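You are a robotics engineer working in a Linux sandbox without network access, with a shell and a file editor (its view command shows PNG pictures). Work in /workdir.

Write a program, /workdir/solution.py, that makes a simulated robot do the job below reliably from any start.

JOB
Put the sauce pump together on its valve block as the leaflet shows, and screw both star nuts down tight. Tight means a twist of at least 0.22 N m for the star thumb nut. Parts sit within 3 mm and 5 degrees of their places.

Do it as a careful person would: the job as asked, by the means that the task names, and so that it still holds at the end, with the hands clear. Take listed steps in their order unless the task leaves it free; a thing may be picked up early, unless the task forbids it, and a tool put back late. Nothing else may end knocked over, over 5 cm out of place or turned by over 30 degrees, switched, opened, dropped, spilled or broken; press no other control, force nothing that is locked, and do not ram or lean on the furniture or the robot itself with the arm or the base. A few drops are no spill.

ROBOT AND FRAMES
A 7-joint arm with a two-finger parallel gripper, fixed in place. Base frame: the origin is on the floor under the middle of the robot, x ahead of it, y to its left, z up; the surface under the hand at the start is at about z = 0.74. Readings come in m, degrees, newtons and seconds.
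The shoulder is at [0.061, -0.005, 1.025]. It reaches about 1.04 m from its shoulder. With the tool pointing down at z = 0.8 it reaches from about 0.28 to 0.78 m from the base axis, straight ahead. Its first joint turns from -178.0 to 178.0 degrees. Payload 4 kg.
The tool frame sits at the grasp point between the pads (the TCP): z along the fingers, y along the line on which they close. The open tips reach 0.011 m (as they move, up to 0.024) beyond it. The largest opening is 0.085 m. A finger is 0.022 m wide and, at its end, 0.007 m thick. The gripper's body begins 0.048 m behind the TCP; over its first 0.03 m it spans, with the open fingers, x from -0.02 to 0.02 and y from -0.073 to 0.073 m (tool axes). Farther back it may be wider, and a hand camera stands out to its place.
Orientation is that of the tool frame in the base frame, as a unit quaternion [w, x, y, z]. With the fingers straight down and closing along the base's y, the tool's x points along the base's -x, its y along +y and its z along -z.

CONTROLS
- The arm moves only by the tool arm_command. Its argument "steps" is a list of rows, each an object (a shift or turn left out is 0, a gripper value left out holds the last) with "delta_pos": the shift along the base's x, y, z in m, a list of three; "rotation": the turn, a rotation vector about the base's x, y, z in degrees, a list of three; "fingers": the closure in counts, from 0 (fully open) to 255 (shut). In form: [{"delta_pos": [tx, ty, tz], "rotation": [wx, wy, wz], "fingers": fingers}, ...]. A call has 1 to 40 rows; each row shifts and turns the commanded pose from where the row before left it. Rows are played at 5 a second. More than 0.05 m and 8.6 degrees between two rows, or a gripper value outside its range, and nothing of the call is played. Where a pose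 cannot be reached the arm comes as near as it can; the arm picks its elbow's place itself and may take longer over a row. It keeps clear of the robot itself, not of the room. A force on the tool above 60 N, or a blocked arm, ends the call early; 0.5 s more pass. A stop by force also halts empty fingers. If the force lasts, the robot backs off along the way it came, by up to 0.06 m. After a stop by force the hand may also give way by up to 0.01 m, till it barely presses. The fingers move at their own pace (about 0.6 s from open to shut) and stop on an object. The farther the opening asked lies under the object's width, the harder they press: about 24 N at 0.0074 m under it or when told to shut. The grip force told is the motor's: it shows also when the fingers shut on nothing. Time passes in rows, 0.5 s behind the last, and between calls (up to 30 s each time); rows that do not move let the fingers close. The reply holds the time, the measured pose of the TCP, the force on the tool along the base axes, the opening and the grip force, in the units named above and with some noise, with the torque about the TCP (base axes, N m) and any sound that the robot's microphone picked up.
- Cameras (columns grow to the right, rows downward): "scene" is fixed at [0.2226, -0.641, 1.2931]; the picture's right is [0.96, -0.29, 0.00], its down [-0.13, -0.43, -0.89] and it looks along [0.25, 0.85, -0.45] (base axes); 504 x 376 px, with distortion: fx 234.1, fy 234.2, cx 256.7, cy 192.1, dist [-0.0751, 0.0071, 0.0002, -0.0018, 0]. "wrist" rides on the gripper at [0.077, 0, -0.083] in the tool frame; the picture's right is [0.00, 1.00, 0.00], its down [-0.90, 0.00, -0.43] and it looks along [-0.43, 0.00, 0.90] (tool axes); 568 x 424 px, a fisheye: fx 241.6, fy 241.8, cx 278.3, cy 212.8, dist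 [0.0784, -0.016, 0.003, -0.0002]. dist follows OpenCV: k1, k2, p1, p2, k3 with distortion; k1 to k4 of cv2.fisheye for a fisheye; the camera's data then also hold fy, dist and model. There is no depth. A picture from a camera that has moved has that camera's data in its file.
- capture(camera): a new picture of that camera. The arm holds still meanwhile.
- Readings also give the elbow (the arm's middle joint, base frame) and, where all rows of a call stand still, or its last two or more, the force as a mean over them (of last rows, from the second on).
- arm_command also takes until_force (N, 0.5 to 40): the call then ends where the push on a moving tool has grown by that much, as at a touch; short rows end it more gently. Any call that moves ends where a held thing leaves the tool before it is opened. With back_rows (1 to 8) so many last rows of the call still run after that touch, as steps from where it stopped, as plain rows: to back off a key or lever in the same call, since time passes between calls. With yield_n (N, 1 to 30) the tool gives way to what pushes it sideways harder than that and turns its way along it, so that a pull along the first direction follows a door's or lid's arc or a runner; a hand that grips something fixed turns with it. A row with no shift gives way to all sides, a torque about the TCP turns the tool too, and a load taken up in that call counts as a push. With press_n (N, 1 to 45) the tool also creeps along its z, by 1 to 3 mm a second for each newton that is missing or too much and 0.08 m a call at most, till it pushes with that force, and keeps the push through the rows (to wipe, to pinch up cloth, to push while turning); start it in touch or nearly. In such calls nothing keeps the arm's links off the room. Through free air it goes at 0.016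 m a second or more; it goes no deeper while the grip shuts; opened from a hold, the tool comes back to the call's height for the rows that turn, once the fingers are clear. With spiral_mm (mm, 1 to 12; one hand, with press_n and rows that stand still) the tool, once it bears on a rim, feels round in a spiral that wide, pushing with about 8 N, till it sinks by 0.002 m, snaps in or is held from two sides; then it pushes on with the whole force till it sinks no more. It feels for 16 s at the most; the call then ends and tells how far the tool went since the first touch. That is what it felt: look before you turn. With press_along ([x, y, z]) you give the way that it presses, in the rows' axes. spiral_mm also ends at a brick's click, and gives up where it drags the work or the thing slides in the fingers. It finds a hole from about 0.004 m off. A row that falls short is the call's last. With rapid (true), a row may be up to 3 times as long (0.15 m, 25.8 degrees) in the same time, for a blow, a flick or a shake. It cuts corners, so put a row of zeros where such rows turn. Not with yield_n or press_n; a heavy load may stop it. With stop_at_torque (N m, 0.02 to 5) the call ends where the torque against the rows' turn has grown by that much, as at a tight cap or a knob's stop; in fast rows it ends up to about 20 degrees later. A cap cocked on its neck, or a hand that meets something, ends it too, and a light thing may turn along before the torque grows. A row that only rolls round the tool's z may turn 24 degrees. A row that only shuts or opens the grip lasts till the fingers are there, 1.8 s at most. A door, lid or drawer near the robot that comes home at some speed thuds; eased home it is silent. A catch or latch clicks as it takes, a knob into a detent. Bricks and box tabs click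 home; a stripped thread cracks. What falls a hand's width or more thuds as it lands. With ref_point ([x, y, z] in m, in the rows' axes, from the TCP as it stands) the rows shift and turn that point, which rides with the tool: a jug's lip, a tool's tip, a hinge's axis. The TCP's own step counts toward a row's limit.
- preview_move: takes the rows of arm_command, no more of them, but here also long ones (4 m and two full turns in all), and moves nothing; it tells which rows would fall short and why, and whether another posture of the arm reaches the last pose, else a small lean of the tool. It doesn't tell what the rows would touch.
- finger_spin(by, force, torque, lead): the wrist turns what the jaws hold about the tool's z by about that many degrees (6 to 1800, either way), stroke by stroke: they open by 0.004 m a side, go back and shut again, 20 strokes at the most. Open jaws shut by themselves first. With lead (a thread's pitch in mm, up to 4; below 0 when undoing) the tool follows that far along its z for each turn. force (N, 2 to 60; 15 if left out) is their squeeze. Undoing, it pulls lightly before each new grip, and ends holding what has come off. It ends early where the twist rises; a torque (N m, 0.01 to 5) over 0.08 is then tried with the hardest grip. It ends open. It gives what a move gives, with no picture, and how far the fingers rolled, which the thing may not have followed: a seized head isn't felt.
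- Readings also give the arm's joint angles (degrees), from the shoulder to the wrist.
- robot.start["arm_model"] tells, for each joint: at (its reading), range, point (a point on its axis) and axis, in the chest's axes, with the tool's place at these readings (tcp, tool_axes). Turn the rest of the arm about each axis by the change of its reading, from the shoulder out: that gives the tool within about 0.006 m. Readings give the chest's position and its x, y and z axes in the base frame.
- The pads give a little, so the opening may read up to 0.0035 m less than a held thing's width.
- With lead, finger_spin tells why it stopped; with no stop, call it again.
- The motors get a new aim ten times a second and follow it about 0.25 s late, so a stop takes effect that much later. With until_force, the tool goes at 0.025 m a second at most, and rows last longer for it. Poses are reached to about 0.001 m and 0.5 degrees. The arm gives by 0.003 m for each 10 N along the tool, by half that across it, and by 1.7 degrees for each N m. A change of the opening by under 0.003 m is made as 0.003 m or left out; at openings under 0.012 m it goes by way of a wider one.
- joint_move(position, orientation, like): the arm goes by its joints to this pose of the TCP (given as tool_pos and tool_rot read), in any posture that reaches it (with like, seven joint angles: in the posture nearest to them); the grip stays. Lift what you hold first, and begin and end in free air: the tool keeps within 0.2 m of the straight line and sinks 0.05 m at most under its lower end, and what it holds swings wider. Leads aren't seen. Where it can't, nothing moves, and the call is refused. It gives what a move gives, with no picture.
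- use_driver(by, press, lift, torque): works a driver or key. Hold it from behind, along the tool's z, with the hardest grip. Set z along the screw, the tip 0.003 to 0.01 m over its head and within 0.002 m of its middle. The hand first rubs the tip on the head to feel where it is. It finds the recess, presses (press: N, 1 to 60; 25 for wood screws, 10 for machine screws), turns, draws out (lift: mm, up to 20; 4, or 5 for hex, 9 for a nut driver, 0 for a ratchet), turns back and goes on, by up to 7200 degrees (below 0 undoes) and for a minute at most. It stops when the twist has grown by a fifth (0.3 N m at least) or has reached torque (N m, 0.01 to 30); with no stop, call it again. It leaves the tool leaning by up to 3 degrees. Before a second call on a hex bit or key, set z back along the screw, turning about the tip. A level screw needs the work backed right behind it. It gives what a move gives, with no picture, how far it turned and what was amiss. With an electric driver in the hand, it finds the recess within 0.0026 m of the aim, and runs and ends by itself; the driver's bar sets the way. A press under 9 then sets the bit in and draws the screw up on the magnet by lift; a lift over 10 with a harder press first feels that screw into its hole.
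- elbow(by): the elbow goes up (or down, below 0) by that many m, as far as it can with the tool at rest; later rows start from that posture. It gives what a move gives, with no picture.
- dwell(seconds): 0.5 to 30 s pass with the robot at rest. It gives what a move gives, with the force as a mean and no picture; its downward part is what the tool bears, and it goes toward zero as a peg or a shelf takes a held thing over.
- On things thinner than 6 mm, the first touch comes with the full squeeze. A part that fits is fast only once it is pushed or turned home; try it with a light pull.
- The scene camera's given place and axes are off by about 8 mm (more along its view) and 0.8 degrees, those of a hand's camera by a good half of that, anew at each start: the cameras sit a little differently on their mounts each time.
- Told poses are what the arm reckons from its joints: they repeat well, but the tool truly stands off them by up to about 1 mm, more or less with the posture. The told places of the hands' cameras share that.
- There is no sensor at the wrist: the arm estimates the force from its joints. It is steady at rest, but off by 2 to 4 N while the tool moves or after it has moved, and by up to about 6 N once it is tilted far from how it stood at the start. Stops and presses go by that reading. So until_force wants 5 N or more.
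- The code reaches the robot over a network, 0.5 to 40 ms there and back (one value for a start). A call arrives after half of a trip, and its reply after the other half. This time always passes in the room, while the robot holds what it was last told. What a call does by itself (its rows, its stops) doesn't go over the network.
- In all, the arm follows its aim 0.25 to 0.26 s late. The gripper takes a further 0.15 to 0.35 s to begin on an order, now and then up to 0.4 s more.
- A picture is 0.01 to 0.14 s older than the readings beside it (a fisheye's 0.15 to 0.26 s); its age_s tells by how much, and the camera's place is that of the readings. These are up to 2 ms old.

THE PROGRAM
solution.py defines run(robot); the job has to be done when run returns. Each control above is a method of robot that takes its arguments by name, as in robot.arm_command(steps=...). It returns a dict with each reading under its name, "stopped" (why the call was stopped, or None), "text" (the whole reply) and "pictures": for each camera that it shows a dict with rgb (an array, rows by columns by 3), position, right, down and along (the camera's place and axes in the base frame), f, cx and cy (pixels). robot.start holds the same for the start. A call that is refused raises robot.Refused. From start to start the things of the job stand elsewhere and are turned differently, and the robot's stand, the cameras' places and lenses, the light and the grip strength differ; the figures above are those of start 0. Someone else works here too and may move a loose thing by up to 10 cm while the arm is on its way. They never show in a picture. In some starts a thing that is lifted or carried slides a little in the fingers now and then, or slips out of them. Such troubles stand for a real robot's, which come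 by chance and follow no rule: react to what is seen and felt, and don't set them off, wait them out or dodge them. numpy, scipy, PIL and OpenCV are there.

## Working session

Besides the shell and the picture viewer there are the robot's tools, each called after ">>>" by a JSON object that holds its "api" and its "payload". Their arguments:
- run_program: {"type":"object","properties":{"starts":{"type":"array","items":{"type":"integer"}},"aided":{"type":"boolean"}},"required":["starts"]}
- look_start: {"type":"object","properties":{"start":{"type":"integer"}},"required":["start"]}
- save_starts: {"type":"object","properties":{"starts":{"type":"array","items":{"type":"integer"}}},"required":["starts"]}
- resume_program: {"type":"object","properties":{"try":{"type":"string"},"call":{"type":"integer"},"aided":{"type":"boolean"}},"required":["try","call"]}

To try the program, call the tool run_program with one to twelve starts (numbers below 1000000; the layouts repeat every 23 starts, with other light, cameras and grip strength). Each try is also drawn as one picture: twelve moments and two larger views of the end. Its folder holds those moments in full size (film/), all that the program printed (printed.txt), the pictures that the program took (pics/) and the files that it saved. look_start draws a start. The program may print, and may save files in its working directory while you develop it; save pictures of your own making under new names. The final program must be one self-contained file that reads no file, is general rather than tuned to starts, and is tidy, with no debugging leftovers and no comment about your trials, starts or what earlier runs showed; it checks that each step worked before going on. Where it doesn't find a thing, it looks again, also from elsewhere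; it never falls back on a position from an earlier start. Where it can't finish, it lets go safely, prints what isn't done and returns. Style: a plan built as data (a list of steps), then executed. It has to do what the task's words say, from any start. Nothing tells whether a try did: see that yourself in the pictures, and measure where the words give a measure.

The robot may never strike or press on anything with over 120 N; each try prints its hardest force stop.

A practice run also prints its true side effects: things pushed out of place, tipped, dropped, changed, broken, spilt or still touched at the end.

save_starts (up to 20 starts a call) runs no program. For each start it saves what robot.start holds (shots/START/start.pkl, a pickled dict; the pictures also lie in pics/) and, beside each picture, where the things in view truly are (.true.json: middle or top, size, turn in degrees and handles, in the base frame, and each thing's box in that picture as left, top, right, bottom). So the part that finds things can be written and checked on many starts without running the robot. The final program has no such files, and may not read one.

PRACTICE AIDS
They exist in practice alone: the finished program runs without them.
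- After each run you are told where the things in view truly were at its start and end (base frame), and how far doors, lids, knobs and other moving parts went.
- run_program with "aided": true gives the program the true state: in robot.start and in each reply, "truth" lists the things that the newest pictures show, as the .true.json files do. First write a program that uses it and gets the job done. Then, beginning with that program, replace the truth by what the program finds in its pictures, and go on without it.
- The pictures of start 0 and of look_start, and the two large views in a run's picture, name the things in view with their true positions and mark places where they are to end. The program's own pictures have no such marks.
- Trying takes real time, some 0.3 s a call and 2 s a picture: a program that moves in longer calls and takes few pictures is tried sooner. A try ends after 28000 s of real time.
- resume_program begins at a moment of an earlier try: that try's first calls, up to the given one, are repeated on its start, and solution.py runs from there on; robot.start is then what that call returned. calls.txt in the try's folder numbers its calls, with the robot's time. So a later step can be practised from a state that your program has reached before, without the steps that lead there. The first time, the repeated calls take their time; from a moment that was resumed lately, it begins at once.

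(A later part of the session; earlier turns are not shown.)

>>> {"api": "resume_program", "payload": {"try": "021_start53", "call": 220, "aided": true}}

```text
start 53: the program ran to its end; ended at 523 s after 78 calls; force stops 0; side effects: none; picture: runs/024_start53/film.png
truly, at the start (base frame, m): valve ball middle [0.723, -0.394, 0.751], turned -179.0 degrees; seal ring middle [0.59, -0.447, 0.76], turned 7.0 degrees; pump cylinder middle [0.576, -0.265, 0.76], turned 174.0 degrees; piston middle [0.174, -0.56, 0.784], turned 166.0 degrees; valve ball middle [0.474, -0.415, 0.759], turned 173.0 degrees; seal ring middle [0.515, -0.455, 0.76], turned 7.0 degrees; pump cylinder middle [0.374, -0.476, 0.779], turned 108.0 degrees; piston middle [-0.179, -0.655, 0.784], turned 139.0 degrees; valve ball middle [0.336, -0.383, 0.751], turned -120.0 degrees; seal ring middle [0.441, -0.464, 0.76], turned 7.0 degrees; pump cylinder middle [0.441, -0.655, 0.759], turned 9.0 degrees; piston middle [-0.185, -0.271, 0.784], turned 54.0 degrees; yoke bar middle [0.147, -0.346, 0.751], turned -175.0 degrees; star thumb nut middle [0.079, -0.583, 0.75], turned 102.0 degrees; star thumb nut middle [0.131, -0.432, 0.75], turned -77.0 degrees; piston drain board middle [-0.08, -0.455, 0.75], turned -180.0 degrees
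truly, at the end (base frame, m): pump cylinder middle [0.219, -0.495, 0.833], turned 62.0 degrees; piston middle [0.174, -0.56, 0.784], turned 166.0 degrees; pump cylinder middle [0.163, -0.495, 0.833], turned 103.0 degrees; piston middle [-0.179, -0.655, 0.784], turned 139.0 degrees; pump cylinder middle [0.279, -0.495, 0.833], turned 148.0 degrees; piston middle [-0.185, -0.271, 0.784], turned 54.0 degrees; yoke bar middle [0.147, -0.346, 0.751], turned -175.0 degrees; star thumb nut middle [0.079, -0.583, 0.75], turned 102.0 degrees; star thumb nut middle [0.131, -0.432, 0.75], turned -77.0 degrees; seal drain board middle [0.517, -0.467, 0.749], turned -173.0 degrees; leaflet middle [0.157, -0.788, 0.873], turned -179.0 degrees; piston drain board middle [-0.08, -0.455, 0.75], turned -180.0 degrees
truly, parts that move: white mailer left inner wall turns from 90 (shut) to 0 (open) degrees: 0 at the start, 0 to 0 on the way, 0 at the end
 0.67 -0.3 -0.0 0.2/-0.0 -0.3 0.3 | A TRUE 0.8 -1.0 -0.5 tilt 90 (90)
 445.6    stop lag 1.0 stopped in row 5: the force on the tool changed by as much as was asked; the commanded pose now lies on the row's line, as far along as the tool got [-0.1, 0.4, -0.6]
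 445.6    down -0.4 -0.0 -0.7/-0.2 0.1 0.0 |
 463.3 round [-278. -496.  760.] piston 0.76 tilt 0 cylinder 0.83 tilt 90 lacking 0
 463.3 grasp pump cylinder [-277.6 -496.3  759.2] tilt 90 cost 16.1 slant 32 grip 0 open 58
 470.1    watch pump cylinder True 0.77 (0.83) -0.1 -0.0 -0.3/0.0 0.1 -0.1 | TRUE -0.3 0.3 0.2 tilt 90 (90)
 470.1 grasp pump cylinder [-277.7 -496.3  758.8] tilt 90 cost 16.1 slant 32 grip 0 open 58
 476.0    watch pump cylinder True 0.91 (0.83) -0.1 0.1 -0.0/-0.1 -0.1 -0.0 | TRUE -0.3 0.2 0.2 tilt 90 (90)
 485.5    closed 38.4 23.0 off 0.0 0.8 -0.0/-0.0 0.1 0.0 |
 485.5    taken 0.90 0.1 0.5 -0.2/0.0 -0.2 -0.2 | TRUE 0.8 -0.4 0.5 tilt 90 (90)
 487.4    hold 0.91 0.1 -0.0 -0.2/0.0 -0.1 -0.0 | 0.91 0.1 -0.0 -0.3/0.0 -0.8 -0.1 | A TRUE 0.5 -0.1 -0.2 tilt 90 (90)
 487.4 aside pump cylinder [ 326. -384.  775.] tilt 0 drop 0.0
 494.6    hold 0.83 0.1 0.0 0.0/-0.2 -0.0 0.3 | 0.83 0.1 0.0 -0.1/-0.2 -0.5 0.3 | A TRUE 0.3 -0.5 0.2 tilt 179 (0)
 497.7    stop lag 1.3 stopped in row 5: the force on the tool changed by as much as was asked; the commanded pose now lies on the row's line, as far along as the tool got [-4.5, 2.7, 0.3]
 497.7    down -0.1 -0.7 0.6/0.1 0.3 -0.4 |
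 500.4 grasp pump cylinder [ 326. -384.  775.] tilt 0 cost 0.1 slant 0 grip 0 open 58
 503.5    watch pump cylinder True 0.86 (0.83) 0.1 -0.5 -0.0/-0.0 0.0 -0.0 | TRUE -0.1 0.5 0.0 tilt 180 (0)
 503.5 grasp pump cylinder [ 326.1 -384.5  775. ] tilt 0 cost 0.0 slant 0 grip 0 open 58
 505.3    watch pump cylinder True 0.78 (0.83) -0.4 0.1 0.0/0.0 0.0 0.0 | TRUE 0.4 0.4 -0.0 tilt 180 (0)
 510.8    closed 39.5 30.1 off -0.6 0.1 -0.5/0.2 -0.3 0.2 |
 510.8    taken 0.71 0.0 0.3 -0.4/0.1 -0.3 0.0 | TRUE -0.3 -0.6 -0.1 tilt 180 (0)
 512.6    hold 0.72 -0.0 0.0 0.0/0.0 -0.2 -0.0 | 0.72 -0.0 0.0 0.0/0.0 -0.2 0.0 | A TRUE 0.8 0.2 -0.1 tilt 180 (0)
 512.6 seat pump cylinder cost 0.0 drop 0.0
 515.7    hold 0.62 0.0 -0.0 -0.1/-0.0 0.0 -0.0 | 0.62 0.0 -0.0 -0.2/-0.1 -0.0 -0.0 | A TRUE 0.5 -0.3 -0.5 tilt 180 (0)
 515.7    block 0.0 -0.1 -0.0/-0.1 -0.1 0.0 | 0.87 660
 520.0    left -0.2 0.1 0.0/0.2 -0.2 -0.3 | [-2.9, 0.9, 2.6] [0.09, -0.42, -0.03]
 523.1    sighting 0.62 446 0.8 -0.5 -0.0/-0.1 -0.2 -0.0 | TRUE 0.9 0.2 0.0 tilt 180 (0)
True
```

```bash
cd /workdir && cut -c1-200 runs/024_start53/printed.txt | head -50
```

```text
 383.7    sighting 0.04 744 -0.1 0.0 -0.1/-0.5 0.0 0.0 | TRUE -59.1 0.2 0.0 tilt 180 (0)
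 383.7 round [ 365. -513.  760.] bar 0.89 tilt 2 piston 0.65 tilt 0 cylinder 0.75 tilt 91 lacking 0
 383.7 shove pump cylinder [ 381.1 -459.2  776.1] [ -19.1 -108.3    0. ] slant 15
 390.5    watch pump cylinder True 0.77 (0.75) 0.1 -0.2 0.2/-0.3 0.0 -0.6 | TRUE 0.6 0.1 -0.3 tilt 90 (90)
cyl: no pump cylinder lay so that the hand could take it
 418.7 round [ 346.3 -621.4  760.3] piston 0.78 tilt 0 cylinder 0.89 tilt 90 lacking 0
 418.7 grasp pump cylinder [ 350.  -614.8  759.1] tilt 90 cost 30.3 slant 0 grip 0 open 58
 424.1    watch pump cylinder True 0.79 (0.89) 0.0 -0.0 -0.0/0.1 -0.0 0.0 | TRUE -0.1 -0.2 -0.0 tilt 90 (90)
 424.1 grasp pump cylinder [ 350.1 -614.8  759. ] tilt 90 cost 30.1 slant 0 grip 0 open 58
 428.0    watch pump cylinder True 0.71 (0.89) 0.1 -0.0 0.0/-0.1 0.0 0.1 | TRUE -0.1 -0.2 -0.1 tilt 90 (90)
 435.9    closed 38.0 23.4 off 0.3 0.2 -0.7/-0.1 -0.1 0.1 |
 435.9    taken 0.73 -1.2 0.2 -0.7/0.0 -0.4 -0.2 | TRUE 0.8 -0.7 0.1 tilt 90 (89)
 437.8    hold 0.71 -0.1 0.0 0.3/0.0 0.1 -0.1 | 0.71 -0.7 0.1 1.3/0.0 0.3 -0.1 | A TRUE 0.7 -0.9 0.6 tilt 90 (89)
 437.8 aside pump cylinder [-278. -496.  760.] tilt 90 drop 0.0
 442.9    hold 0.67 -0.1 -0.0 -0.2/-0.0 -0.1 0.3 | 0.67 -0.3 -0.0 0.2/-0.0 -0.3 0.3 | A TRUE 0.8 -1.0 -0.5 tilt 90 (90)
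 445.6    stop lag 1.0 stopped in row 5: the force on the tool changed by as much as was asked; the commanded pose now lies on the row's line, as far along as the tool got [-0.1, 0.4, -0.6]
 445.6    down -0.4 -0.0 -0.7/-0.2 0.1 0.0 |
 463.3 round [-278. -496.  760.] piston 0.76 tilt 0 cylinder 0.83 tilt 90 lacking 0
 463.3 grasp pump cylinder [-277.6 -496.3  759.2] tilt 90 cost 16.1 slant 32 grip 0 open 58
 470.1    watch pump cylinder True 0.77 (0.83) -0.1 -0.0 -0.3/0.0 0.1 -0.1 | TRUE -0.3 0.3 0.2 tilt 90 (90)
 470.1 grasp pump cylinder [-277.7 -496.3  758.8] tilt 90 cost 16.1 slant 32 grip 0 open 58
 476.0    watch pump cylinder True 0.91 (0.83) -0.1 0.1 -0.0/-0.1 -0.1 -0.0 | TRUE -0.3 0.2 0.2 tilt 90 (90)
 485.5    closed 38.4 23.0 off 0.0 0.8 -0.0/-0.0 0.1 0.0 |
 485.5    taken 0.90 0.1 0.5 -0.2/0.0 -0.2 -0.2 | TRUE 0.8 -0.4 0.5 tilt 90 (90)
 487.4    hold 0.91 0.1 -0.0 -0.2/0.0 -0.1 -0.0 | 0.91 0.1 -0.0 -0.3/0.0 -0.8 -0.1 | A TRUE 0.5 -0.1 -0.2 tilt 90 (90)
 487.4 aside pump cylinder [ 326. -384.  775.] tilt 0 drop 0.0
 494.6    hold 0.83 0.1 0.0 0.0/-0.2 -0.0 0.3 | 0.83 0.1 0.0 -0.1/-0.2 -0.5 0.3 | A TRUE 0.3 -0.5 0.2 tilt 179 (0)
 497.7    stop lag 1.3 stopped in row 5: the force on the tool changed by as much as was asked; the commanded pose now lies on the row's line, as far along as the tool got [-4.5, 2.7, 0.3]
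 497.7    down -0.1 -0.7 0.6/0.1 0.3 -0.4 |
 500.4 grasp pump cylinder [ 326. -384.  775.] tilt 0 cost 0.1 slant 0 grip 0 open 58
 503.5    watch pump cylinder True 0.86 (0.83) 0.1 -0.5 -0.0/-0.0 0.0 -0.0 | TRUE -0.1 0.5 0.0 tilt 180 (0)
 503.5 grasp pump cylinder [ 326.1 -384.5  775. ] tilt 0 cost 0.0 slant 0 grip 0 open 58
 505.3    watch pump cylinder True 0.78 (0.83) -0.4 0.1 0.0/0.0 0.0 0.0 | TRUE 0.4 0.4 -0.0 tilt 180 (0)
 510.8    closed 39.5 30.1 off -0.6 0.1 -0.5/0.2 -0.3 0.2 |
 510.8    taken 0.71 0.0 0.3 -0.4/0.1 -0.3 0.0 | TRUE -0.3 -0.6 -0.1 tilt 180 (0)
 512.6    hold 0.72 -0.0 0.0 0.0/0.0 -0.2 -0.0 | 0.72 -0.0 0.0 0.0/0.0 -0.2 0.0 | A TRUE 0.8 0.2 -0.1 tilt 180 (0)
 512.6 seat pump cylinder cost 0.0 drop 0.0
 515.7    hold 0.62 0.0 -0.0 -0.1/-0.0 0.0 -0.0 | 0.62 0.0 -0.0 -0.2/-0.1 -0.0 -0.0 | A TRUE 0.5 -0.3 -0.5 tilt 180 (0)
 515.7    block 0.0 -0.1 -0.0/-0.1 -0.1 0.0 | 0.87 660
 520.0    left -0.2 0.1 0.0/0.2 -0.2 -0.3 | [-2.9, 0.9, 2.6] [0.09, -0.42, -0.03]
 523.1    sighting 0.62 446 0.8 -0.5 -0.0/-0.1 -0.2 -0.0 | TRUE 0.9 0.2 0.0 tilt 180 (0)
True
```

View /workdir/runs/024_start53/film.png

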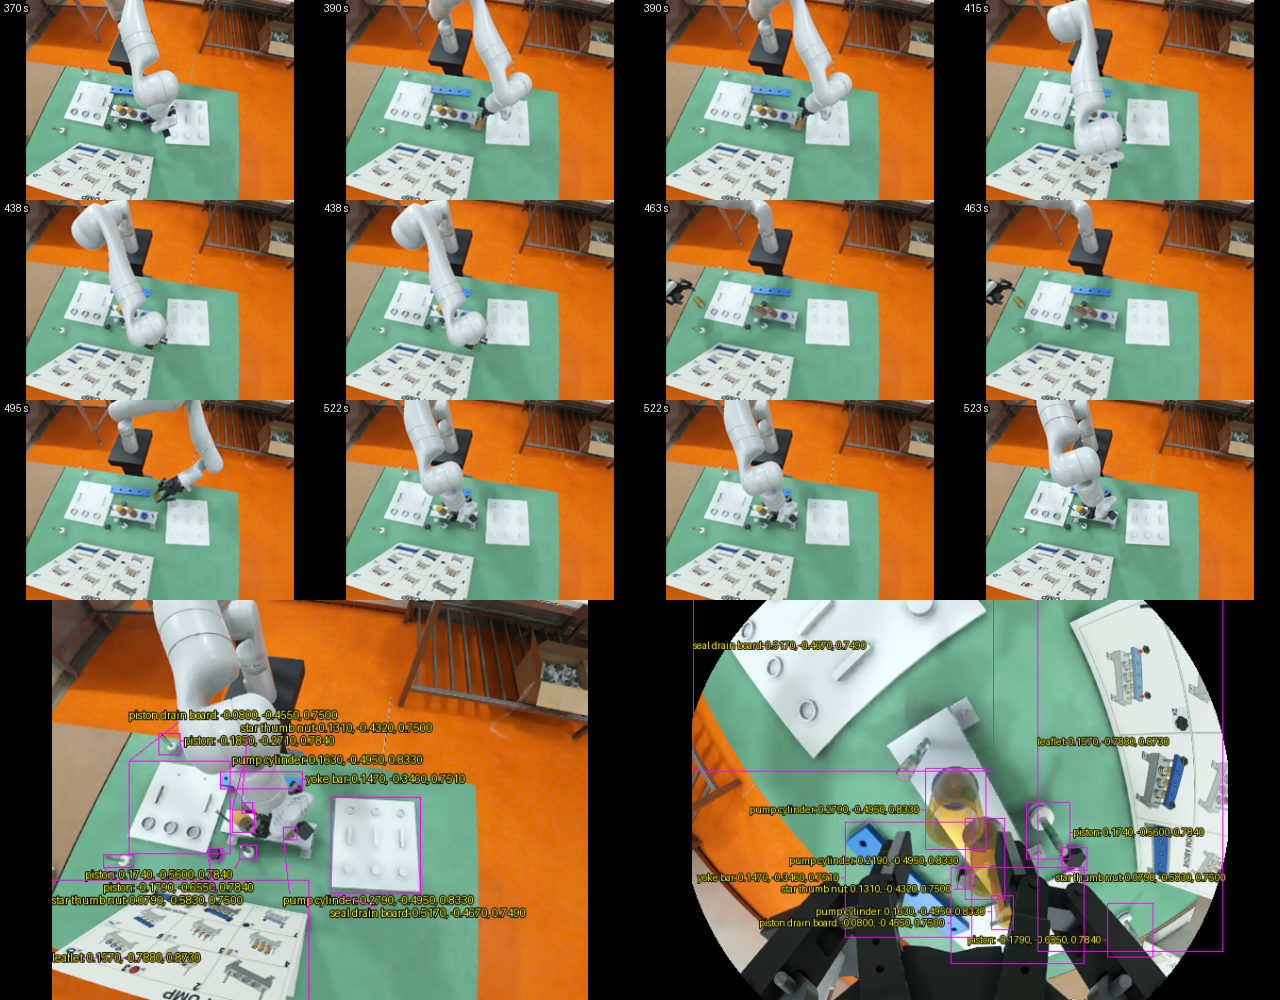

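```bash
cd /workdir && cat src/b_solids.py src/c_shapes.py
```

```text
# ---------------------------------------------------------------- solids

def spread(a, b, step):
    n = max(2, round(abs(b - a) / step + 0.01))
    return a + (b - a) * (np.arange(n) + 0.5) / n


def circle(x, y, z, radius, step):
    a = spread(0, 2 * math.pi, min(step / radius, 0.6))
    ring = np.stack([np.cos(a), np.sin(a), 0 * a], 1)
    return ring * radius + [x, y, z], np.cross(Z, ring)


def segment(a, b, step):
    a, b = np.asarray(a, float), np.asarray(b, float)
    along = spread(0, 1, step / np.linalg.norm(b - a))[:, None]
    return a + along * (b - a), np.tile(unit(b - a), (len(along), 1))


def slab(origin, ray, low, high):
    ray = np.where(np.abs(ray) < 1e-9, 1e-9, ray)
    a, b = (low - origin) / ray, (high - origin) / ray
    return np.minimum(a, b), np.maximum(a, b)


def chord(offset, ray, radius):
    a = np.maximum((ray * ray).sum(-1), 1e-12)
    middle = -(offset * ray).sum(-1) / a
    half = np.sqrt(np.maximum(middle**2 - ((offset * offset).sum(-1) - radius**2) / a, 0))
    return middle - half, middle + half


class Rod:
    """An upright cylinder, given in mm. `shows` names its visible edges: top, bottom, sides."""

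    def __init__(self, diameter, bottom, top, x=0.0, y=0.0, shows='tbs'):
        self.radius, self.bottom, self.top = diameter * MM / 2, bottom * MM, top * MM
        self.centre, self.shows = np.array([x, y]) * MM, shows

    def edges(self, step):
        return [circle(*self.centre, z, self.radius, step)
                for z, letter in ((self.top, 't'), (self.bottom, 'b')) if letter in self.shows]

    def flanks(self, eye, step):
        if 's' not in self.shows:
            return []
        to_eye = eye[:2] - self.centre
        facing = math.atan2(to_eye[1], to_eye[0])
        half = math.acos(min(self.radius / max(np.hypot(*to_eye), 1e-6), 1))
        feet = [self.centre + self.radius * np.array([math.cos(a), math.sin(a)])
                for a in (facing - half, facing + half)]
        return [segment([*foot, self.bottom], [*foot, self.top], step) for foot in feet]

    def crossing(self, origin, ray, grow):
        a, b = chord(origin[:, :2] - self.centre, ray[:, :2], self.radius + grow)
        c, d = slab(origin[:, 2], ray[:, 2], self.bottom - grow, self.top + grow)
        return np.maximum(a, c), np.minimum(b, d)

    def skin(self, step):
        wall = [(self.radius, z) for z in np.linspace(self.bottom, self.top, 2 + int((self.top - self.bottom) / step))]
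        caps = [(r, z) for r in spread(0, self.radius, step) for z in (self.bottom, self.top)]
        return np.vstack([circle(*self.centre, z, r, step)[0] for r, z in wall + caps])


class Box:
    """A cuboid given by its x, y and z ranges in mm; `shows` may name its top, bottom and side edges."""

    def __init__(self, x, y, z, shows='tbs', pose=Pose()):
        self.low, self.high = np.sort(np.array([x, y, z], float) * MM).T
        self.shows, self.pose = shows, pose

    def edges(self, step):
        (x0, y0, z0), (x1, y1, z1) = self.low, self.high
        corners = [(x0, y0), (x1, y0), (x1, y1), (x0, y1)]
        ends = [((*a, z), (*b, z)) for z, letter in ((z1, 't'), (z0, 'b')) if letter in self.shows
                for a, b in zip(corners, corners[1:] + corners[:1])]
        ends += [((*a, z0), (*a, z1)) for a in corners if 's' in self.shows]
        return [segment(*self.pose.out(np.array(pair)), step) for pair in ends]

    def flanks(self, eye, step):
        return []

    def crossing(self, origin, ray, grow):
        a, b = slab(self.pose.into(origin), ray @ self.pose.R, self.low - grow, self.high + grow)
        return a.max(1), b.min(1)

    def skin(self, step):
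        ticks = [np.linspace(a, b, 2 + int((b - a) / step)) for a, b in zip(self.low, self.high)]
        faces = [np.stack(np.meshgrid(*[t[[0, -1]] if i == k else t for i, t in enumerate(ticks)]), -1)
                 for k in range(3)]
        return self.pose.out(np.vstack([face.reshape(-1, 3) for face in faces]))


class Sphere:
    def __init__(self, diameter):
        self.radius = diameter * MM / 2

    def edges(self, step):
        return []

    def flanks(self, eye, step):
        sine = self.radius / np.linalg.norm(eye)
        points, tangents = circle(0, 0, self.radius * sine, self.radius, step)
        R = swing(Z, eye)
        return [((points * [math.sqrt(1 - sine**2), math.sqrt(1 - sine**2), 1]) @ R.T, tangents @ R.T)]

    def crossing(self, origin, ray, grow):
        return chord(origin, ray, self.radius + grow)

    def skin(self, step):
        return self.radius * unit(Box((-9, 9), (-9, 9), (-9, 9)).skin(step))


class Star(Rod):
    """A six-lobed knob with a lobe along x and a bevelled top; to the touch, a hexagon with a corner along y."""

    BEVEL = 0.92

    def __init__(self, diameter, waist, bottom, top):
        super().__init__(diameter, bottom, top)
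        self.depth = (diameter - waist) * MM / 2
        a = spread(0, 2 * math.pi, math.pi / 24)
        rays = np.c_[np.cos(a), np.sin(a), 0 * a]
        self.rim = (self.radius - self.depth * (1 - np.cos(6 * a)) / 2)[:, None] * rays
        self.hull = (self.radius * math.cos(math.pi / 6) / np.cos((a + math.pi / 6) % (math.pi / 3) - math.pi / 6))[:, None] * rays

    def edges(self, step):
        tangents = unit(np.roll(self.rim, -1, 0) - np.roll(self.rim, 1, 0))
        return [(self.rim * share + z * Z, tangents) for z, share in ((self.top, self.BEVEL), (self.bottom, 0.98))]

    def flanks(self, eye, step):
        aside = unit(self.rim - eye) @ np.cross(Z, eye)
        return [segment(foot + self.bottom * Z, foot + self.top * Z, step)
                for foot in self.rim[[aside.argmin(), aside.argmax()]]]

    def skin(self, step):
        heights = np.linspace(self.bottom, self.top, 2 + int((self.top - self.bottom) / step))
        return np.vstack([self.hull + z * Z for z in heights]
                         + [self.hull * share + z * Z for share in np.arange(0.1, 1, 0.12) for z in heights[[0, -1]]])

    def crossing(self, origin, ray, grow):
        a, b = chord(origin[:, :2], ray[:, :2], (self.radius - self.depth) * self.BEVEL + grow)
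        c, d = slab(origin[:, 2], ray[:, 2], self.bottom - grow, self.top + grow)
        return np.maximum(a, c), np.minimum(b, d)


class Shape:
    """A union of solids with holes bored into them."""

    def __init__(self, solids, holes=(), step=2 * MM):
        self.solids, self.holes, self.step = solids, holes, step
        self.edges = [edge for piece in (*solids, *holes) for edge in piece.edges(step)]
        self.skin = np.vstack([solid.skin(max(2 * MM, step / 2)) for solid in solids])
        self.reach = np.linalg.norm(self.skin, axis=1).max()

    @cached_property
    def specks(self):
        """A few hundred points of the skin."""
        return self.skin[::len(self.skin) // 400 + 1]

    @cached_property
    def core(self):
        """A few dozen points just under the skin of the first solid."""
        points = self.solids[0].skin(2 * MM)
        for hole in self.holes:
            points = points[np.linalg.norm(points[:, :2] - hole.centre, axis=1) > hole.radius + MM]
        points = points[np.linspace(0, len(points) - 1, 41).astype(int)]
        return 0.9 * points + 0.1 * points.mean(0)

    def outline(self, eye):
        """Points and tangents of all edges as seen from eye, hidden ones included."""
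        lines = self.edges + [line for solid in self.solids for line in solid.flanks(eye, self.step)]
        return np.vstack([line[0] for line in lines]), np.vstack([line[1] for line in lines])

    def hides(self, points, eye, grow=-0.1 * MM):
        """Which of the points cannot be seen from eye for this shape."""
        ray, far = unit(eye - points), np.linalg.norm(eye - points, axis=1)
        gaps = [hole.crossing(points, ray, -grow) for hole in self.holes]
        hidden = np.zeros(len(points), bool)
        for solid in self.solids:
            near, end = solid.crossing(points, ray, grow)
            near, end = np.maximum(near, 0), np.minimum(end, far)
            inside = end - near
            for a, b in gaps:
                inside -= np.maximum(np.minimum(b, end) - np.maximum(a, near), 0)
            hidden |= inside > 0.1 * MM
        return hidden


class Squashed:
    """A shape that is pressed together along its y to a share of its width."""

    def __init__(self, shape, share):
        self.whole, self.scale = shape, np.array([1, share, 1])
        self.step, self.reach, self.core = shape.step, shape.reach, shape.core * self.scale

    def outline(self, eye):
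        points, tangents = self.whole.outline(eye / self.scale)
        return points * self.scale, unit(tangents * self.scale)

    def hides(self, points, eye):
        return self.whole.hides(points / self.scale, eye / self.scale)


# ---------------------------------------------------------------- the hand and the parts (mm)

def tip_depth(opening):
    """How far the fingertips reach beyond the TCP; they swing outward on parallel links."""
    return math.sqrt(0.0575**2 - (opening / 2 - 0.0057)**2) - 0.033


def link(a, b, width, thickness):
    a, b = np.array([0, *a]), np.array([0, *b])
    return Box((-width / 2, width / 2), (-thickness / 2, thickness / 2), (0, np.linalg.norm(b - a)), '',
               Pose(a * MM, swing(Z, b - a)))


def finger_solids(opening):
    half, tip = opening / 2 / MM, tip_depth(opening) / MM
    knuckle = (62 - 7 * (1 - half / 42.5)**2, tip - 100 + 7 * (1 - half / 42.5))
    solids = [Box((-x, x), (s * (half + inner), s * (half + outer)), (tip - back, tip - front), '')
              for s in (1, -1) for x, inner, outer, back, front in ((11, 0, 7, 37.5, 0), (8, 7, 13, 42, 6))]
    for s in (1, -1):
        solids += [Box((-14, 14), (s * (half + 1), s * (half + 18)), (tip - 52, tip - 39), ''),
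                   Box((-14, 14), (s * (half + 18), s * (half + 31)), (tip - 57, tip - 44), ''),
                   link((s * (half + 25), tip - 51), (s * knuckle[0], knuckle[1]), 28, 13),
                   link((s * 13, -78), (s * (half + 7.5), tip - 45), 39, 12),
                   link((s * 31, -84), (s * (knuckle[0] + 5), knuckle[1]), 28, 14)]
    return solids


PALM = [Box((-15, 15), (-21, 21), (-70, -49), ''), Box((-17, 17), (-36, 36), (-80, -62), ''),
        Box((-17, 17), (-43, 43), (-104, -72), '')]
WRIST = [Rod(78, -180, -102, shows=''), Rod(84, -350, -180, shows=''),
         Box((-57, -28), (-18, 18), (-121, -81), ''),
         Box((62, 100), (-15, 15), (-118, -78), ''), Box((35, 65), (-8, 8), (-130, -102), ''),
         Box((30, 84), (-47, 47), (-172, -138), '')]
WRIST_SKIN = np.vstack([solid.skin(16 * MM) for solid in WRIST])


@lru_cache(64)
def gripper(opening):
    return Shape(finger_solids(opening) + PALM, step=40 * MM)


@lru_cache(64)
def hand_points(opening):
    """Points on the fingertips, and points on the rest of the hand."""
    solids = finger_solids(opening)
    tips = np.vstack([solid.skin(6 * MM) for solid in solids[:4]])
    return tips, np.vstack([solid.skin(14 * MM) for solid in solids[4:] + PALM] + [WRIST_SKIN])


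@dataclass
class Cue:
    """Tints that give a part away (with their heights), the tilts it may then have, and where on its axis."""
    tints: dict
    tilts: tuple
    along: float = 0
    tries: int = 8


@dataclass
class Grip:
    """A way to take a part, in mm and in the part's axes."""
    width: float
    point: tuple             # where the pads meet it
    depth: float             # how far the fingertips pass that point
    cost: float = 0
    aside: float = 0         # how far the point lies off the middle of the pads, either way
    spins: range = range(0, 360, 15)
    rolls: tuple = (0,)
    sink: float = 0          # how much lower the hand is sent, so that the fingertips slide on the table
    lays: bool = True        # whether the part can be laid on its side from this grip
    endwise: bool = False    # whether the pads close along the part's axis


@dataclass(eq=False)
class Kind:
    """A sort of thing. Parts have their origin in the middle, and z up as they are built in."""
    name: str
    shape: Shape
    repeat: float = 0        # degrees about z after which it looks the same; 0 for round things
    places: tuple = ()       # mm along the block of its seats
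    tint: str = None
    cues: tuple = ()
    grips: tuple = ()
    seat: float = 0          # mm over the table of its middle, when it is in place
    drop: float = 0          # mm above its place from which it may be let go
    lead_in: float = 0       # mm above that at which it first meets its mates
    press: float = 2.5       # mm past that height to which the hand is sent
    lean: float = 0          # degrees by which the tool may lean while it is put in
    squeeze: float = 8       # mm under its width to which the fingers are sent; 0 for a soft part
    roll: float = 0.3        # degrees by which it may stay askew between the pads
    sure: float = 0.3        # the score at which a picture shows it in its seat
    reversible: bool = False


CENTRES, STUDS, ROW = (-58, 0, 58), (-108, 108), (-75, 0, 75)
BLOCK = Kind('valve block', Shape(
    [Box((-124, 124), (-31, 31), (25, 64), 't')]
    + [Box((s * 93, s * 123), (-31, 31), (0, 25), '') for s in (1, -1)]
    + [Box((s * 93, s * 123), (-51.5, 51.5), (0, 4), 't') for s in (1, -1)]
    + [Rod(8, 64, 153, x, shows='s') for x in STUDS],
    [Rod(43.4, 53, 64, x, shows='t') for x in CENTRES] + [Rod(25, 30, 53, x, shows='t') for x in CENTRES],
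    step=3 * MM), 180)
SEAL_BOARD = Kind('seal drain board', Shape(
    [Box((-119.7, 119.7), (-129.7, 129.7), (0, 8), 'tb')]
    + [Rod(25, 8, 12, x, -90, '') for x in ROW] + [Rod(25, 8, 18, x, 80, 't') for x in ROW]
    + [Box((x - 5, x + 5), (-38, 14), (8, 18), 't') for x in ROW],
    [Rod(21, 8, 12, x, -90, 't') for x in ROW], step=4 * MM), 360)
PISTON_BOARD = Kind('piston drain board', Shape(
    [Box((-129.7, 129.7), (-129.7, 129.7), (0, 8), 'tb')]
    + [Rod(5, 8, 12, x, -90, 't') for x in (-45, 45)] + [Rod(40, 8, 19, x, 80, '') for x in ROW]
    + [Box((x - 5, x + 5), (-45, 15), (8, 18), 't') for x in (-83, 83)],
    [Rod(34.5, 8, 19, x, 80, 't') for x in ROW], step=4 * MM), 360)
LEAFLET = Kind('leaflet', Shape(
    [Box((-210, 210), (0, 301), (-3, 0), 't', Pose([0, -0.097, 0.005], turn(X, 60)))], step=5 * MM), 360)

ORIGIN = (0, 0, 0)
BALL = Kind(
    'valve ball', Shape([Sphere(22)]), places=CENTRES, tint='red', cues=[Cue({'red': (15,)}, (0,))],
    grips=[Grip(22, ORIGIN, 8), Grip(22, ORIGIN, 5.5, 1.5), Grip(22, ORIGIN, 7, 1, 5), Grip(22, ORIGIN, 4.5, 3, 6)],
    seat=41, drop=36, press=-1.5, lean=5, sure=0.4)
RING = Kind(
    'seal ring', Shape([Rod(39, -2.5, 2.5, shows='tb')], [Rod(25, -2.5, 2.5, shows='tb')]),
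    places=CENTRES, tint='blue', cues=[Cue({'blue': (4, 20)}, (0,))],
    grips=[Grip(28, ORIGIN, 5), Grip(28, ORIGIN, 4, 2, 4), Grip(28, ORIGIN, 1.5, 6, sink=2.2),
           Grip(28, ORIGIN, 0.5, 10, 7, sink=2.2)],
    seat=55.5, drop=22, lean=18, squeeze=0, sure=0.45, reversible=True)
CYLINDER = Kind(
    'pump cylinder', Shape([Rod(40, -35, 35)], [Rod(31, -35, 35, shows='t')], step=3 * MM),
    places=CENTRES, tint='amber', cues=[Cue({'amber': (25,)}, (0, 13, 90))],
    grips=[Grip(40, (0, 0, 18), 12), Grip(40, ORIGIN, 12, 1), Grip(40, (0, 0, 26), 8, 1.5),
           Grip(40, (0, 0, -18), 12, 2), Grip(70, ORIGIN, 6, 8, spins=range(0, 360, 180), endwise=True)],
    seat=93, lead_in=6, lean=33, reversible=True)
PISTON = Kind(
    'piston', Shape([Rod(30.5, -44.5, -24.5), Rod(30.6, -35.5, -33, shows='tb'),
                     Rod(10, -24.5, 42.5, shows='s'), Rod(8, 42.5, 44.5, shows='t')]),
    places=CENTRES, tint='grey', cues=[Cue({'upright': (45, 60, 75), 'pale': (18,)}, (0,), tries=40),
                                Cue({'bluish': (25,), 'pale': (18,)}, (99, 92, 85), -34)],
    grips=[Grip(10, (0, 0, 36), 8), Grip(10, (0, 0, 39), 8, 0.5), Grip(10, (0, 0, 41), 8, 1),
           Grip(30.5, (0, 0, -28), 7, 1), Grip(30.5, (0, 0, -35), 8, 1), Grip(30.5, (0, 0, -40), 6, 3),
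           Grip(10, (0, 0, -5), 6, 1.5, 4), Grip(10, (0, 0, 10), 4, 4, 5)],
    seat=102.5, lead_in=70, lean=26)
YOKE = Kind(
    'yoke bar', Shape([Box((-124, 124), (-23, 23), (-7, 7))], [Rod(12, -7, 7, x, shows='t') for x in CENTRES]
                      + [Rod(9, -7, 7, x, shows='t') for x in STUDS], step=3 * MM),
    repeat=180, places=(0,), tint='blue', cues=[Cue({'blue': (20,)}, (0, 5, 11))],
    grips=[Grip(46, (x, 0, 0), depth, abs(x) / 8 + (9 - depth) / 3, 0, range(0, 360, 180), (0, -4, 4, -8, 8))
           for x in (0, -15, 15, -30, 30) for depth in (9, 5.5, 2.5)],
    seat=135, lead_in=25, lean=18, roll=3, sure=0.5, reversible=True)
NUT = Kind(
    'star thumb nut', Shape([Star(34, 27.7, -1.5, 10), Rod(19, -10, -1.5, shows='bs')]),
    repeat=60, places=STUDS, tint='dark', cues=[Cue({'dark': (14,)}, (0, 90, 180))],
    grips=[Grip(width, (0, 0, 4), depth, cost + (8 - depth) / 2, 0, range(first, 360, 60), lays=not first)
           for width, first, cost in ((29.4, 30, 0), (33.5, 0, 1)) for depth in (8, 5)]
    + [Grip(20, ORIGIN, 5, 8, spins=range(0, 360, 180), endwise=True)],
    seat=159, lead_in=4, lean=4, squeeze=13, sure=0.4)
PARTS = (YOKE, BALL, RING, CYLINDER, NUT, PISTON)            # the easiest to find first
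LEAFLET_ORDER = (BALL, RING, CYLINDER, PISTON, YOKE, NUT)
ROUND_STUDS = Shape([Rod(18, 64, 158, x) for x in STUDS], step=20 * MM)
ROUND_BLOCK = Shape([Box((-124, 124), (-33, 33), (0, 66)), Box((-80, 80), (-21, 21), (66, 130))], step=20 * MM)

BLOCK_TOP = 64       # mm over the table
RING_FLAT = 0.75     # the score below which a ring may be lying askew in its bore
PITCH = 1.25         # mm, of the studs' thread
NUT_DOWN = 152       # mm over the table of the middle of a nut that bears on the yoke
TIGHT = 0.32         # N m, with a margin over the 0.22 that the job asks for
```

```bash
cd /workdir && cat src/d_view.py src/e_fit.py
```

```text
# ---------------------------------------------------------------- pictures

def ramp(x, zero, one):
    return np.clip((x - zero) / (one - zero), 0, 1)


def blur(image, sigma):
    return cv2.GaussianBlur(image, (0, 0), sigma)


def edge_field(image, faint):
    """Per pixel, the edge's doubled direction as a vector that saturates to length 1 above a faint slope."""
    gx, gy = (cv2.Scharr(image, -1, *order) / 32 for order in ((1, 0), (0, 1)))
    xx, yy, xy = ((a * b).mean(2) for a, b in ((gx, gx), (gy, gy), (gx, gy)))
    return np.dstack([xx - yy, 2 * xy]) / (xx + yy + faint**2)[..., None]


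def doubled(normals):
    return np.stack([normals[..., 0]**2 - normals[..., 1]**2, 2 * normals[..., 0] * normals[..., 1]], -1)


def told_pose(picture):
    axes = np.stack([picture['right'], picture['down'], picture['along']], 1)
    return Pose(picture['position'], Rotation.from_matrix(axes).as_matrix())


class Mount:
    """Where the hand camera is told to sit on the tool, how far it is off that, and how it renders colours."""

    def __init__(self, told):
        self.told, self.error, self.gains = told, Pose(), np.ones(3, np.float32)

    def balance(self, image):
        r, g, b = image.transpose(2, 0, 1)
        table = (g > 1.15 * r) & (g > 1.05 * b) & (b > 0.6 * g) & (g > 80)
        if table.mean() > 0.05:
            self.gains = np.float32([115, 175, 142]) / np.median(image[table], 0)
        return image * self.gains


class View:
    """One picture of the hand camera."""

    def __init__(self, picture, mount, tool, opening):
        self.rgb = np.ascontiguousarray(picture['rgb'][:, :, :3])
        self.smooth = mount.balance(blur(self.rgb.astype(np.float32), 0.6))
        self.mount, self.hand = mount, gripper(round(opening, 3))
        self.tool = Pose(tool.p, told_pose(picture).R @ mount.told.R.T)
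        self.told = self.tool @ mount.told
        self.focal = np.array([picture['f'], picture.get('fy', picture['f'])])
        self.centre = np.array([picture['cx'], picture['cy']])
        self.size = np.array(self.rgb.shape[1::-1])
        self.lens = np.array(picture.get('dist', np.zeros(4)), float)[:4]
        self.fields = {}

    @property
    def pose(self):
        return self.told @ self.mount.error

    def bend(self, theta):
        t = theta * theta
        return theta * (1 + t * (self.lens[0] + t * (self.lens[1] + t * (self.lens[2] + t * self.lens[3]))))

    def project(self, points):
        c = self.pose.into(points)
        off = np.maximum(np.hypot(c[..., 0], c[..., 1]), 1e-9)
        theta = np.minimum(np.arctan2(off, c[..., 2]), 1.6)
        return c[..., :2] * (self.bend(theta) / off)[..., None] * self.focal + self.centre

    def slopes(self, points):
        """Pixels per metre for shifts of the points along x, y and z."""
        pixels = self.project(points + 1e-5 * np.eye(4, 3)[:, None])
        return (pixels[:3] - pixels[3]) / 1e-5

    def rays(self, pixels):
        flat = (np.asarray(pixels, float) - self.centre) / self.focal
        table = np.linspace(0, 1.6, 400)
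        theta = np.interp(np.linalg.norm(flat, axis=-1), self.bend(table), table)[..., None]
        return np.concatenate([unit(flat) * np.sin(theta), np.cos(theta)], -1) @ self.pose.R.T

    def onto(self, pixels, z):
        rays, eye = self.rays(pixels), self.pose.p
        return eye + rays * ((z - eye[2]) / np.minimum(rays[..., 2], -1e-3))[..., None]

    def scale(self, points):
        """Pixels per mm at the points."""
        return self.focal[0] * MM / np.linalg.norm(points - self.pose.p, axis=-1)

    def frames(self, pixels, border=4):
        """Whether pixels lie inside the picture and inside the lens's circle."""
        inside = np.all((pixels >= border) & (pixels <= self.size - 1 - border), -1)
        return inside & (np.linalg.norm(pixels - self.centre, axis=-1) < self.size[0] / 2 - 8 - border)

    def behind_hand(self, points, grow=2 * MM):
        return self.hand.hides(self.tool.into(points), self.tool.into(self.pose.p), grow)

    def sample(self, image, pixels):
        flat = pixels.reshape(-1, 2).astype(np.float32)
        count = len(flat)
        flat = np.vstack([flat, np.zeros((1024 - count % 1024, 2), np.float32)]).reshape(-1, 1024, 2)
        values = cv2.remap(image, flat, None, cv2.INTER_LINEAR)
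        return values.reshape(-1, *image.shape[2:])[:count].reshape(pixels.shape[:-1] + image.shape[2:])

    def per_pixel(self, function):
        """An image of a smooth function of the pixel, worked out on every fourth one."""
        pixels = np.dstack(np.meshgrid(*(np.arange(1.5, n, 4) for n in self.size)))
        values = function(pixels.reshape(-1, 2)).astype(np.float32)
        return cv2.resize(values.reshape(*pixels.shape[:2], -1), tuple(self.size.tolist()))

    @cached_property
    def clear(self):
        """1 where the picture shows the room, 0 on the hand and outside the lens's circle."""
        return self.per_pixel(lambda p: self.frames(p) & ~self.behind_hand(self.pose.p + self.rays(p), 3 * MM))

    def field(self, scale):
        """The edge field, as coarse as suits things seen at that many pixels per mm."""
        level = 1 if scale < 1.0 else 2 if scale < 2.2 else 3
        if level not in self.fields:
            self.fields[level] = edge_field(blur(self.smooth, 0.7 * level - 0.6), 3.0 / level)
        return self.fields[level]

    @cached_property
    def tints(self):
        """How much each pixel looks like each sort of surface, from 0 to 1."""
        image = self.smooth + 1
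        r, g, b = image.transpose(2, 0, 1)
        across = self.per_pixel(lambda p: doubled(unit(self.project(self.pose.p + self.rays(p) + MM * Z) - p)))
        blueness = b - np.maximum(r, g)
        return {'green': ramp(r / g, 0.85, 0.75) * ramp(b / g, 0.97, 0.9) * ramp(b / g, 0.6, 0.68) * ramp(g, 60, 90),
                'red': ramp(g / r, 0.7, 0.55) * ramp((g - b) / r, 0.2, 0.1) * ramp(r, 50, 80),
                'blue': ramp(r / b, 0.75, 0.6) * ramp(g / b, 0.92, 0.8) * ramp(b, 45, 70),
                'amber': ramp(b / g, 0.85, 0.65) * ramp(r / g, 1.75, 1.55) * ramp(r / g, 0.75, 0.85) * ramp(g, 40, 60),
                'dark': ramp(image.max(2), 150, 115) * ramp(np.ptp(image, axis=2), 32, 20),
                'pale': ramp(image.min(2), 125, 165) * ramp(np.ptp(image, axis=2), 60, 40),
                'grey': ramp(image.min(2), 85, 115) * ramp(np.ptp(image, axis=2) / image.max(2), 0.28, 0.18),
                'bluish': ramp(blur(np.maximum(blueness - blur(np.maximum(blueness, 0), 3), 0), 1.5), 0, 6) * (r > 90),
                'upright': -blur((self.field(0) * across).sum(2), 2)}


def average(views, images, points):
    """The mean of the views' images at the points, nearer views counting more; 0 where none sees them."""
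    total, weight = 0, 1e-3
    for view, image in zip(views, images):
        pixels = view.project(points)
        share = view.sample(view.clear, pixels) * view.scale(points)**2
        total, weight = total + share * view.sample(image, pixels), weight + share
    return total / weight


def tinted(views, tint, points):
    return average(views, [view.tints[tint] for view in views], points)


# ---------------------------------------------------------------- fitting shapes to pictures

@dataclass(eq=False)
class Thing:
    kind: Kind
    pose: Pose
    score: float = 0.0
    views: tuple = ()
    seat: float = None       # mm along the block, once it is built in
    in_hand: bool = False
    form: Squashed = None

    @property
    def shape(self):
        return self.form or self.kind.shape

    @property
    def skin(self):
        return self.pose.out(self.shape.skin)

    @property
    def standing(self):
        return self.kind is BALL or abs(self.pose.axis[2]) > 0.9

    def hides(self, point, eye):
        return self.shape.hides(self.pose.into(point[None]), self.pose.into(eye))[0]


def visible_edges(thing, view, others=()):
    """The thing's edge points that this view shows: places, pixels, image normals and lengths in pixels."""
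    eye = view.pose.p
    own, tangents = thing.shape.outline(thing.pose.into(eye))
    points = thing.pose.out(own)
    pixels = view.project(points)
    keep = np.flatnonzero(view.frames(pixels))
    keep = keep[~thing.shape.hides(own[keep], thing.pose.into(eye))]
    doubtful = view.sample(view.clear, pixels[keep]) < 0.99
    if doubtful.any():
        keep = np.delete(keep, np.flatnonzero(doubtful)[view.behind_hand(points[keep[doubtful]])])
    sight = unit(thing.pose.p - eye)
    for other in others:
        aside = np.linalg.norm(np.cross(other.pose.p - eye, sight))
        if other is not thing and len(keep) and aside < other.shape.reach + thing.shape.reach:
            keep = keep[~other.shape.hides(other.pose.into(points[keep]), other.pose.into(eye))]
    along = view.project(points[keep] + 1e-4 * tangents[keep] @ thing.pose.R.T) - pixels[keep]
    lengths = np.linalg.norm(along, axis=1) * 1e4 * thing.shape.step
    return points[keep], pixels[keep], unit(along)[:, ::-1] * [1, -1], lengths


def find_edges(view, pixels, normals, reach):
    """For each edge point, the offset along its normal to the best step in the picture, and that step's size."""
    offsets = np.arange(-round(2 * reach) - 2, round(2 * reach) + 3) / 2
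    line = pixels[:, None] + offsets[:, None] * normals[:, None]
    side = (normals[:, ::-1] * [1, -1])[:, None]
    profile = sum(view.sample(view.smooth, line + k * side) for k in (-1, 0, 1)) / 3
    step = np.sqrt(((profile[:, 2:] - profile[:, :-2])**2).mean(2))
    left, middle, right = step[:, :-2], step[:, 1:-1], step[:, 2:]
    offsets = offsets[2:-2]
    merit = np.where((middle >= left) & (middle > right), middle, 0) * np.exp(-0.7 * (offsets / reach)**2)
    rows, best = np.arange(len(pixels)), merit.argmax(1)
    left, middle, right = left[rows, best], middle[rows, best], right[rows, best]
    fraction = np.clip((left - right) / np.minimum(left - 2 * middle + right, -1e-6) / 2, -0.5, 0.5)
    return offsets[best] + fraction / 2, np.where(merit[rows, best] > 0, middle, 0)


def nearest_views(views, point, count, others=()):
    """The views that show the point largest, hidden neither by the hand nor by the other things."""
    showing = [view for view in views if view.sample(view.clear, view.project(point[None]))[0] > 0.5
               and not any(other.hides(point, view.pose.p) for other in others)]
    return sorted(showing, key=lambda view: -view.scale(point))[:count]


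def agreement(thing, views, others=(), shifts=np.zeros((1, 3))):
    """How well the pictures' edges follow the thing's outline (-1 to 1) for each shift, and how much was seen."""
    total, weight = np.zeros(len(shifts)), 10.0
    for view in views:
        points, pixels, normals, lengths = visible_edges(thing, view, others)
        if len(points):
            moved = pixels + np.tensordot(shifts, view.slopes(points), 1)
            field = view.sample(view.field(view.scale(thing.pose.p)), moved)
            total += (field * doubled(normals)).sum(2) @ lengths
            weight += lengths.sum()
    return total / weight, weight


def latitude(shift, degrees, frame=np.eye(3)):
    """The information matrix of a pose known to so many mm and degrees along the frame's axes."""
    axes = np.kron(np.eye(2), frame)
    return axes @ np.diag(np.r_[np.multiply(shift, MM), np.radians(degrees)]**-2.0) @ axes.T


FLAT = latitude((30, 30, 0.05), (0.02, 0.02, 20))
LOOSE = latitude((15, 15, 3), (6, 6, 20))


def fit(things, priors, views, reaches, others=(), mount=None):
    """Moves the things (and the camera's mount, if given) until their outlines lie on the pictures' edges."""
    starts = [thing.pose for thing in things]
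    size = 6 + 6 * len(things)
    for reach in reaches:
        matrix, vector = np.zeros((size, size)), np.zeros(size)
        known = [(latitude((4, 4, 8), (0.5, 0.5, 0.5)), mount.error.twist_from(Pose())) if mount
                 else (1e14 * np.eye(6), np.zeros(6))]
        known += [(prior, thing.pose.twist_from(start)) for prior, thing, start in zip(priors, things, starts)]
        for k, (prior, away) in enumerate(known):
            matrix[6 * k:6 * k + 6, 6 * k:6 * k + 6] += prior
            vector[6 * k:6 * k + 6] -= prior @ away
        for (k, thing), view in itertools.product(enumerate(things, 1), views):
            points, pixels, normals, lengths = visible_edges(thing, view, others)
            if len(points) < 6:
                continue
            span = np.clip(reach * np.median(view.scale(points)), 1.5, 12)
            offsets, steps = find_edges(view, pixels, normals, span)
            weights = 4 * ramp(steps, 0, 10)**2 * ramp(lengths, 0, 3) / (1 + (offsets / (0.3 * span))**2)
            slope = (view.slopes(points) * normals).sum(2).T
            rows = np.hstack([-slope @ view.told.R, -np.cross(points - view.pose.p, slope) @ view.told.R,
                              slope, np.cross(points - thing.pose.p, slope)])
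            where = np.r_[0:6, 6 * k:6 * k + 6]
            matrix[np.ix_(where, where)] += rows.T @ (rows * weights[:, None])
            vector[where] += rows.T @ (weights * offsets)
        change = np.linalg.solve(matrix, vector).reshape(-1, 6)
        if mount:
            mount.error = mount.error.nudged(change[0])
        for thing, twist in zip(things, change[1:]):
            thing.pose = thing.pose.nudged(twist)


class Grid:
    """Square cells over a stretch of the table's plane."""

    def __init__(self, low, high, cell):
        self.low, self.cell = np.array(low[:2]), cell
        self.shape = tuple(np.ceil((np.array(high[:2]) - self.low) / cell).astype(int)[::-1] + 1)

    def points(self, height):
        rows, columns = np.indices(self.shape)
        return np.dstack([self.low[0] + columns * self.cell, self.low[1] + rows * self.cell,
                          np.full(self.shape, TABLE + height)])

    def cells(self, points):
        index = np.rint((points[..., :2] - self.low) / self.cell).astype(int)
        return np.clip(index[..., 1], 0, self.shape[0] - 1), np.clip(index[..., 0], 0, self.shape[1] - 1)

    def peaks(self, values, apart, least):
        """Places of the local maxima, highest first."""
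        size = 2 * round(apart / self.cell) + 1
        tops = (values >= cv2.dilate(values, np.ones((size, size)))) & (values > least)
        return self.points(0)[tops][np.argsort(-values[tops])]


def match_from_above(kind, views, grid, allowed):
    """The likeliest place of a big upright thing, from its level edges laid over top views of the table."""
    points, tangents = kind.shape.outline(9 * Z)
    keep = (np.abs(tangents[:, 2]) < 0.01) & ~kind.shape.hides(points, 9 * Z)
    points, tangents = points[keep], tangents[keep]
    levels = np.round(points[:, 2] / 0.012).astype(int)
    padded = Grid(grid.low, grid.low + grid.cell * (np.array(grid.shape[::-1]) + 40), grid.cell)
    size = [fft.next_fast_len(n) for n in padded.shape]
    spectra = {}
    for level in set(levels):
        plane = grid.points(points[levels == level, 2].mean())
        total, weight = 0, 0.03
        for view in views:
            pixels = view.project(plane)
            share = cv2.erode(view.sample(view.clear, pixels), None) * view.scale(plane)**3
            total = total + share[..., None] * edge_field(view.sample(blur(view.smooth, 0.8), pixels), 6.0)
            weight = weight + share
        field = blur((total / weight[..., None]).astype(np.float32), 0.7)
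        spectra[level] = fft.fft2(field[..., 0] + 1j * field[..., 1], size)
    found = []
    for yaw in np.arange(0, kind.repeat, 3):
        cells = np.rint(points @ turn(Z, yaw).T / grid.cell).astype(int)
        turned = -doubled(tangents @ turn(Z, yaw).T) @ [1, 1j]
        product = 0
        for level, spectrum in spectra.items():
            stamp = np.zeros(size, np.complex64)
            np.add.at(stamp, (cells[levels == level, 1], cells[levels == level, 0]), turned[levels == level])
            product = product + spectrum * fft.fft2(stamp).conj()
        score = fft.ifft2(product).real[:grid.shape[0], :grid.shape[1]] * allowed / len(points)
        best = np.unravel_index(score.argmax(), score.shape)
        found.append(Thing(kind, Pose([*(grid.low + grid.cell * np.array(best[::-1])), TABLE], turn(Z, yaw)), score[best]))
    return max(found, key=lambda thing: thing.score)


def match_apart(kinds, views, grid, allowed):
    """The likeliest places of several big things, no two of which can stand in one place."""
    found = {kind: match_from_above(kind, views, grid, allowed) for kind in kinds}
    for pair in itertools.combinations(kinds, 2):
        a, b = (found[kind].pose.p for kind in pair)
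        if np.linalg.norm(a - b) < 0.13:
            elsewhere = allowed & (np.linalg.norm(grid.points(0) - (a + b) / 2, axis=2) > 0.15)
            second = max((match_from_above(kind, views, grid, elsewhere) for kind in pair),
                         key=lambda thing: thing.score - found[thing.kind].score)
            found[second.kind] = second
    return list(found.values())
```

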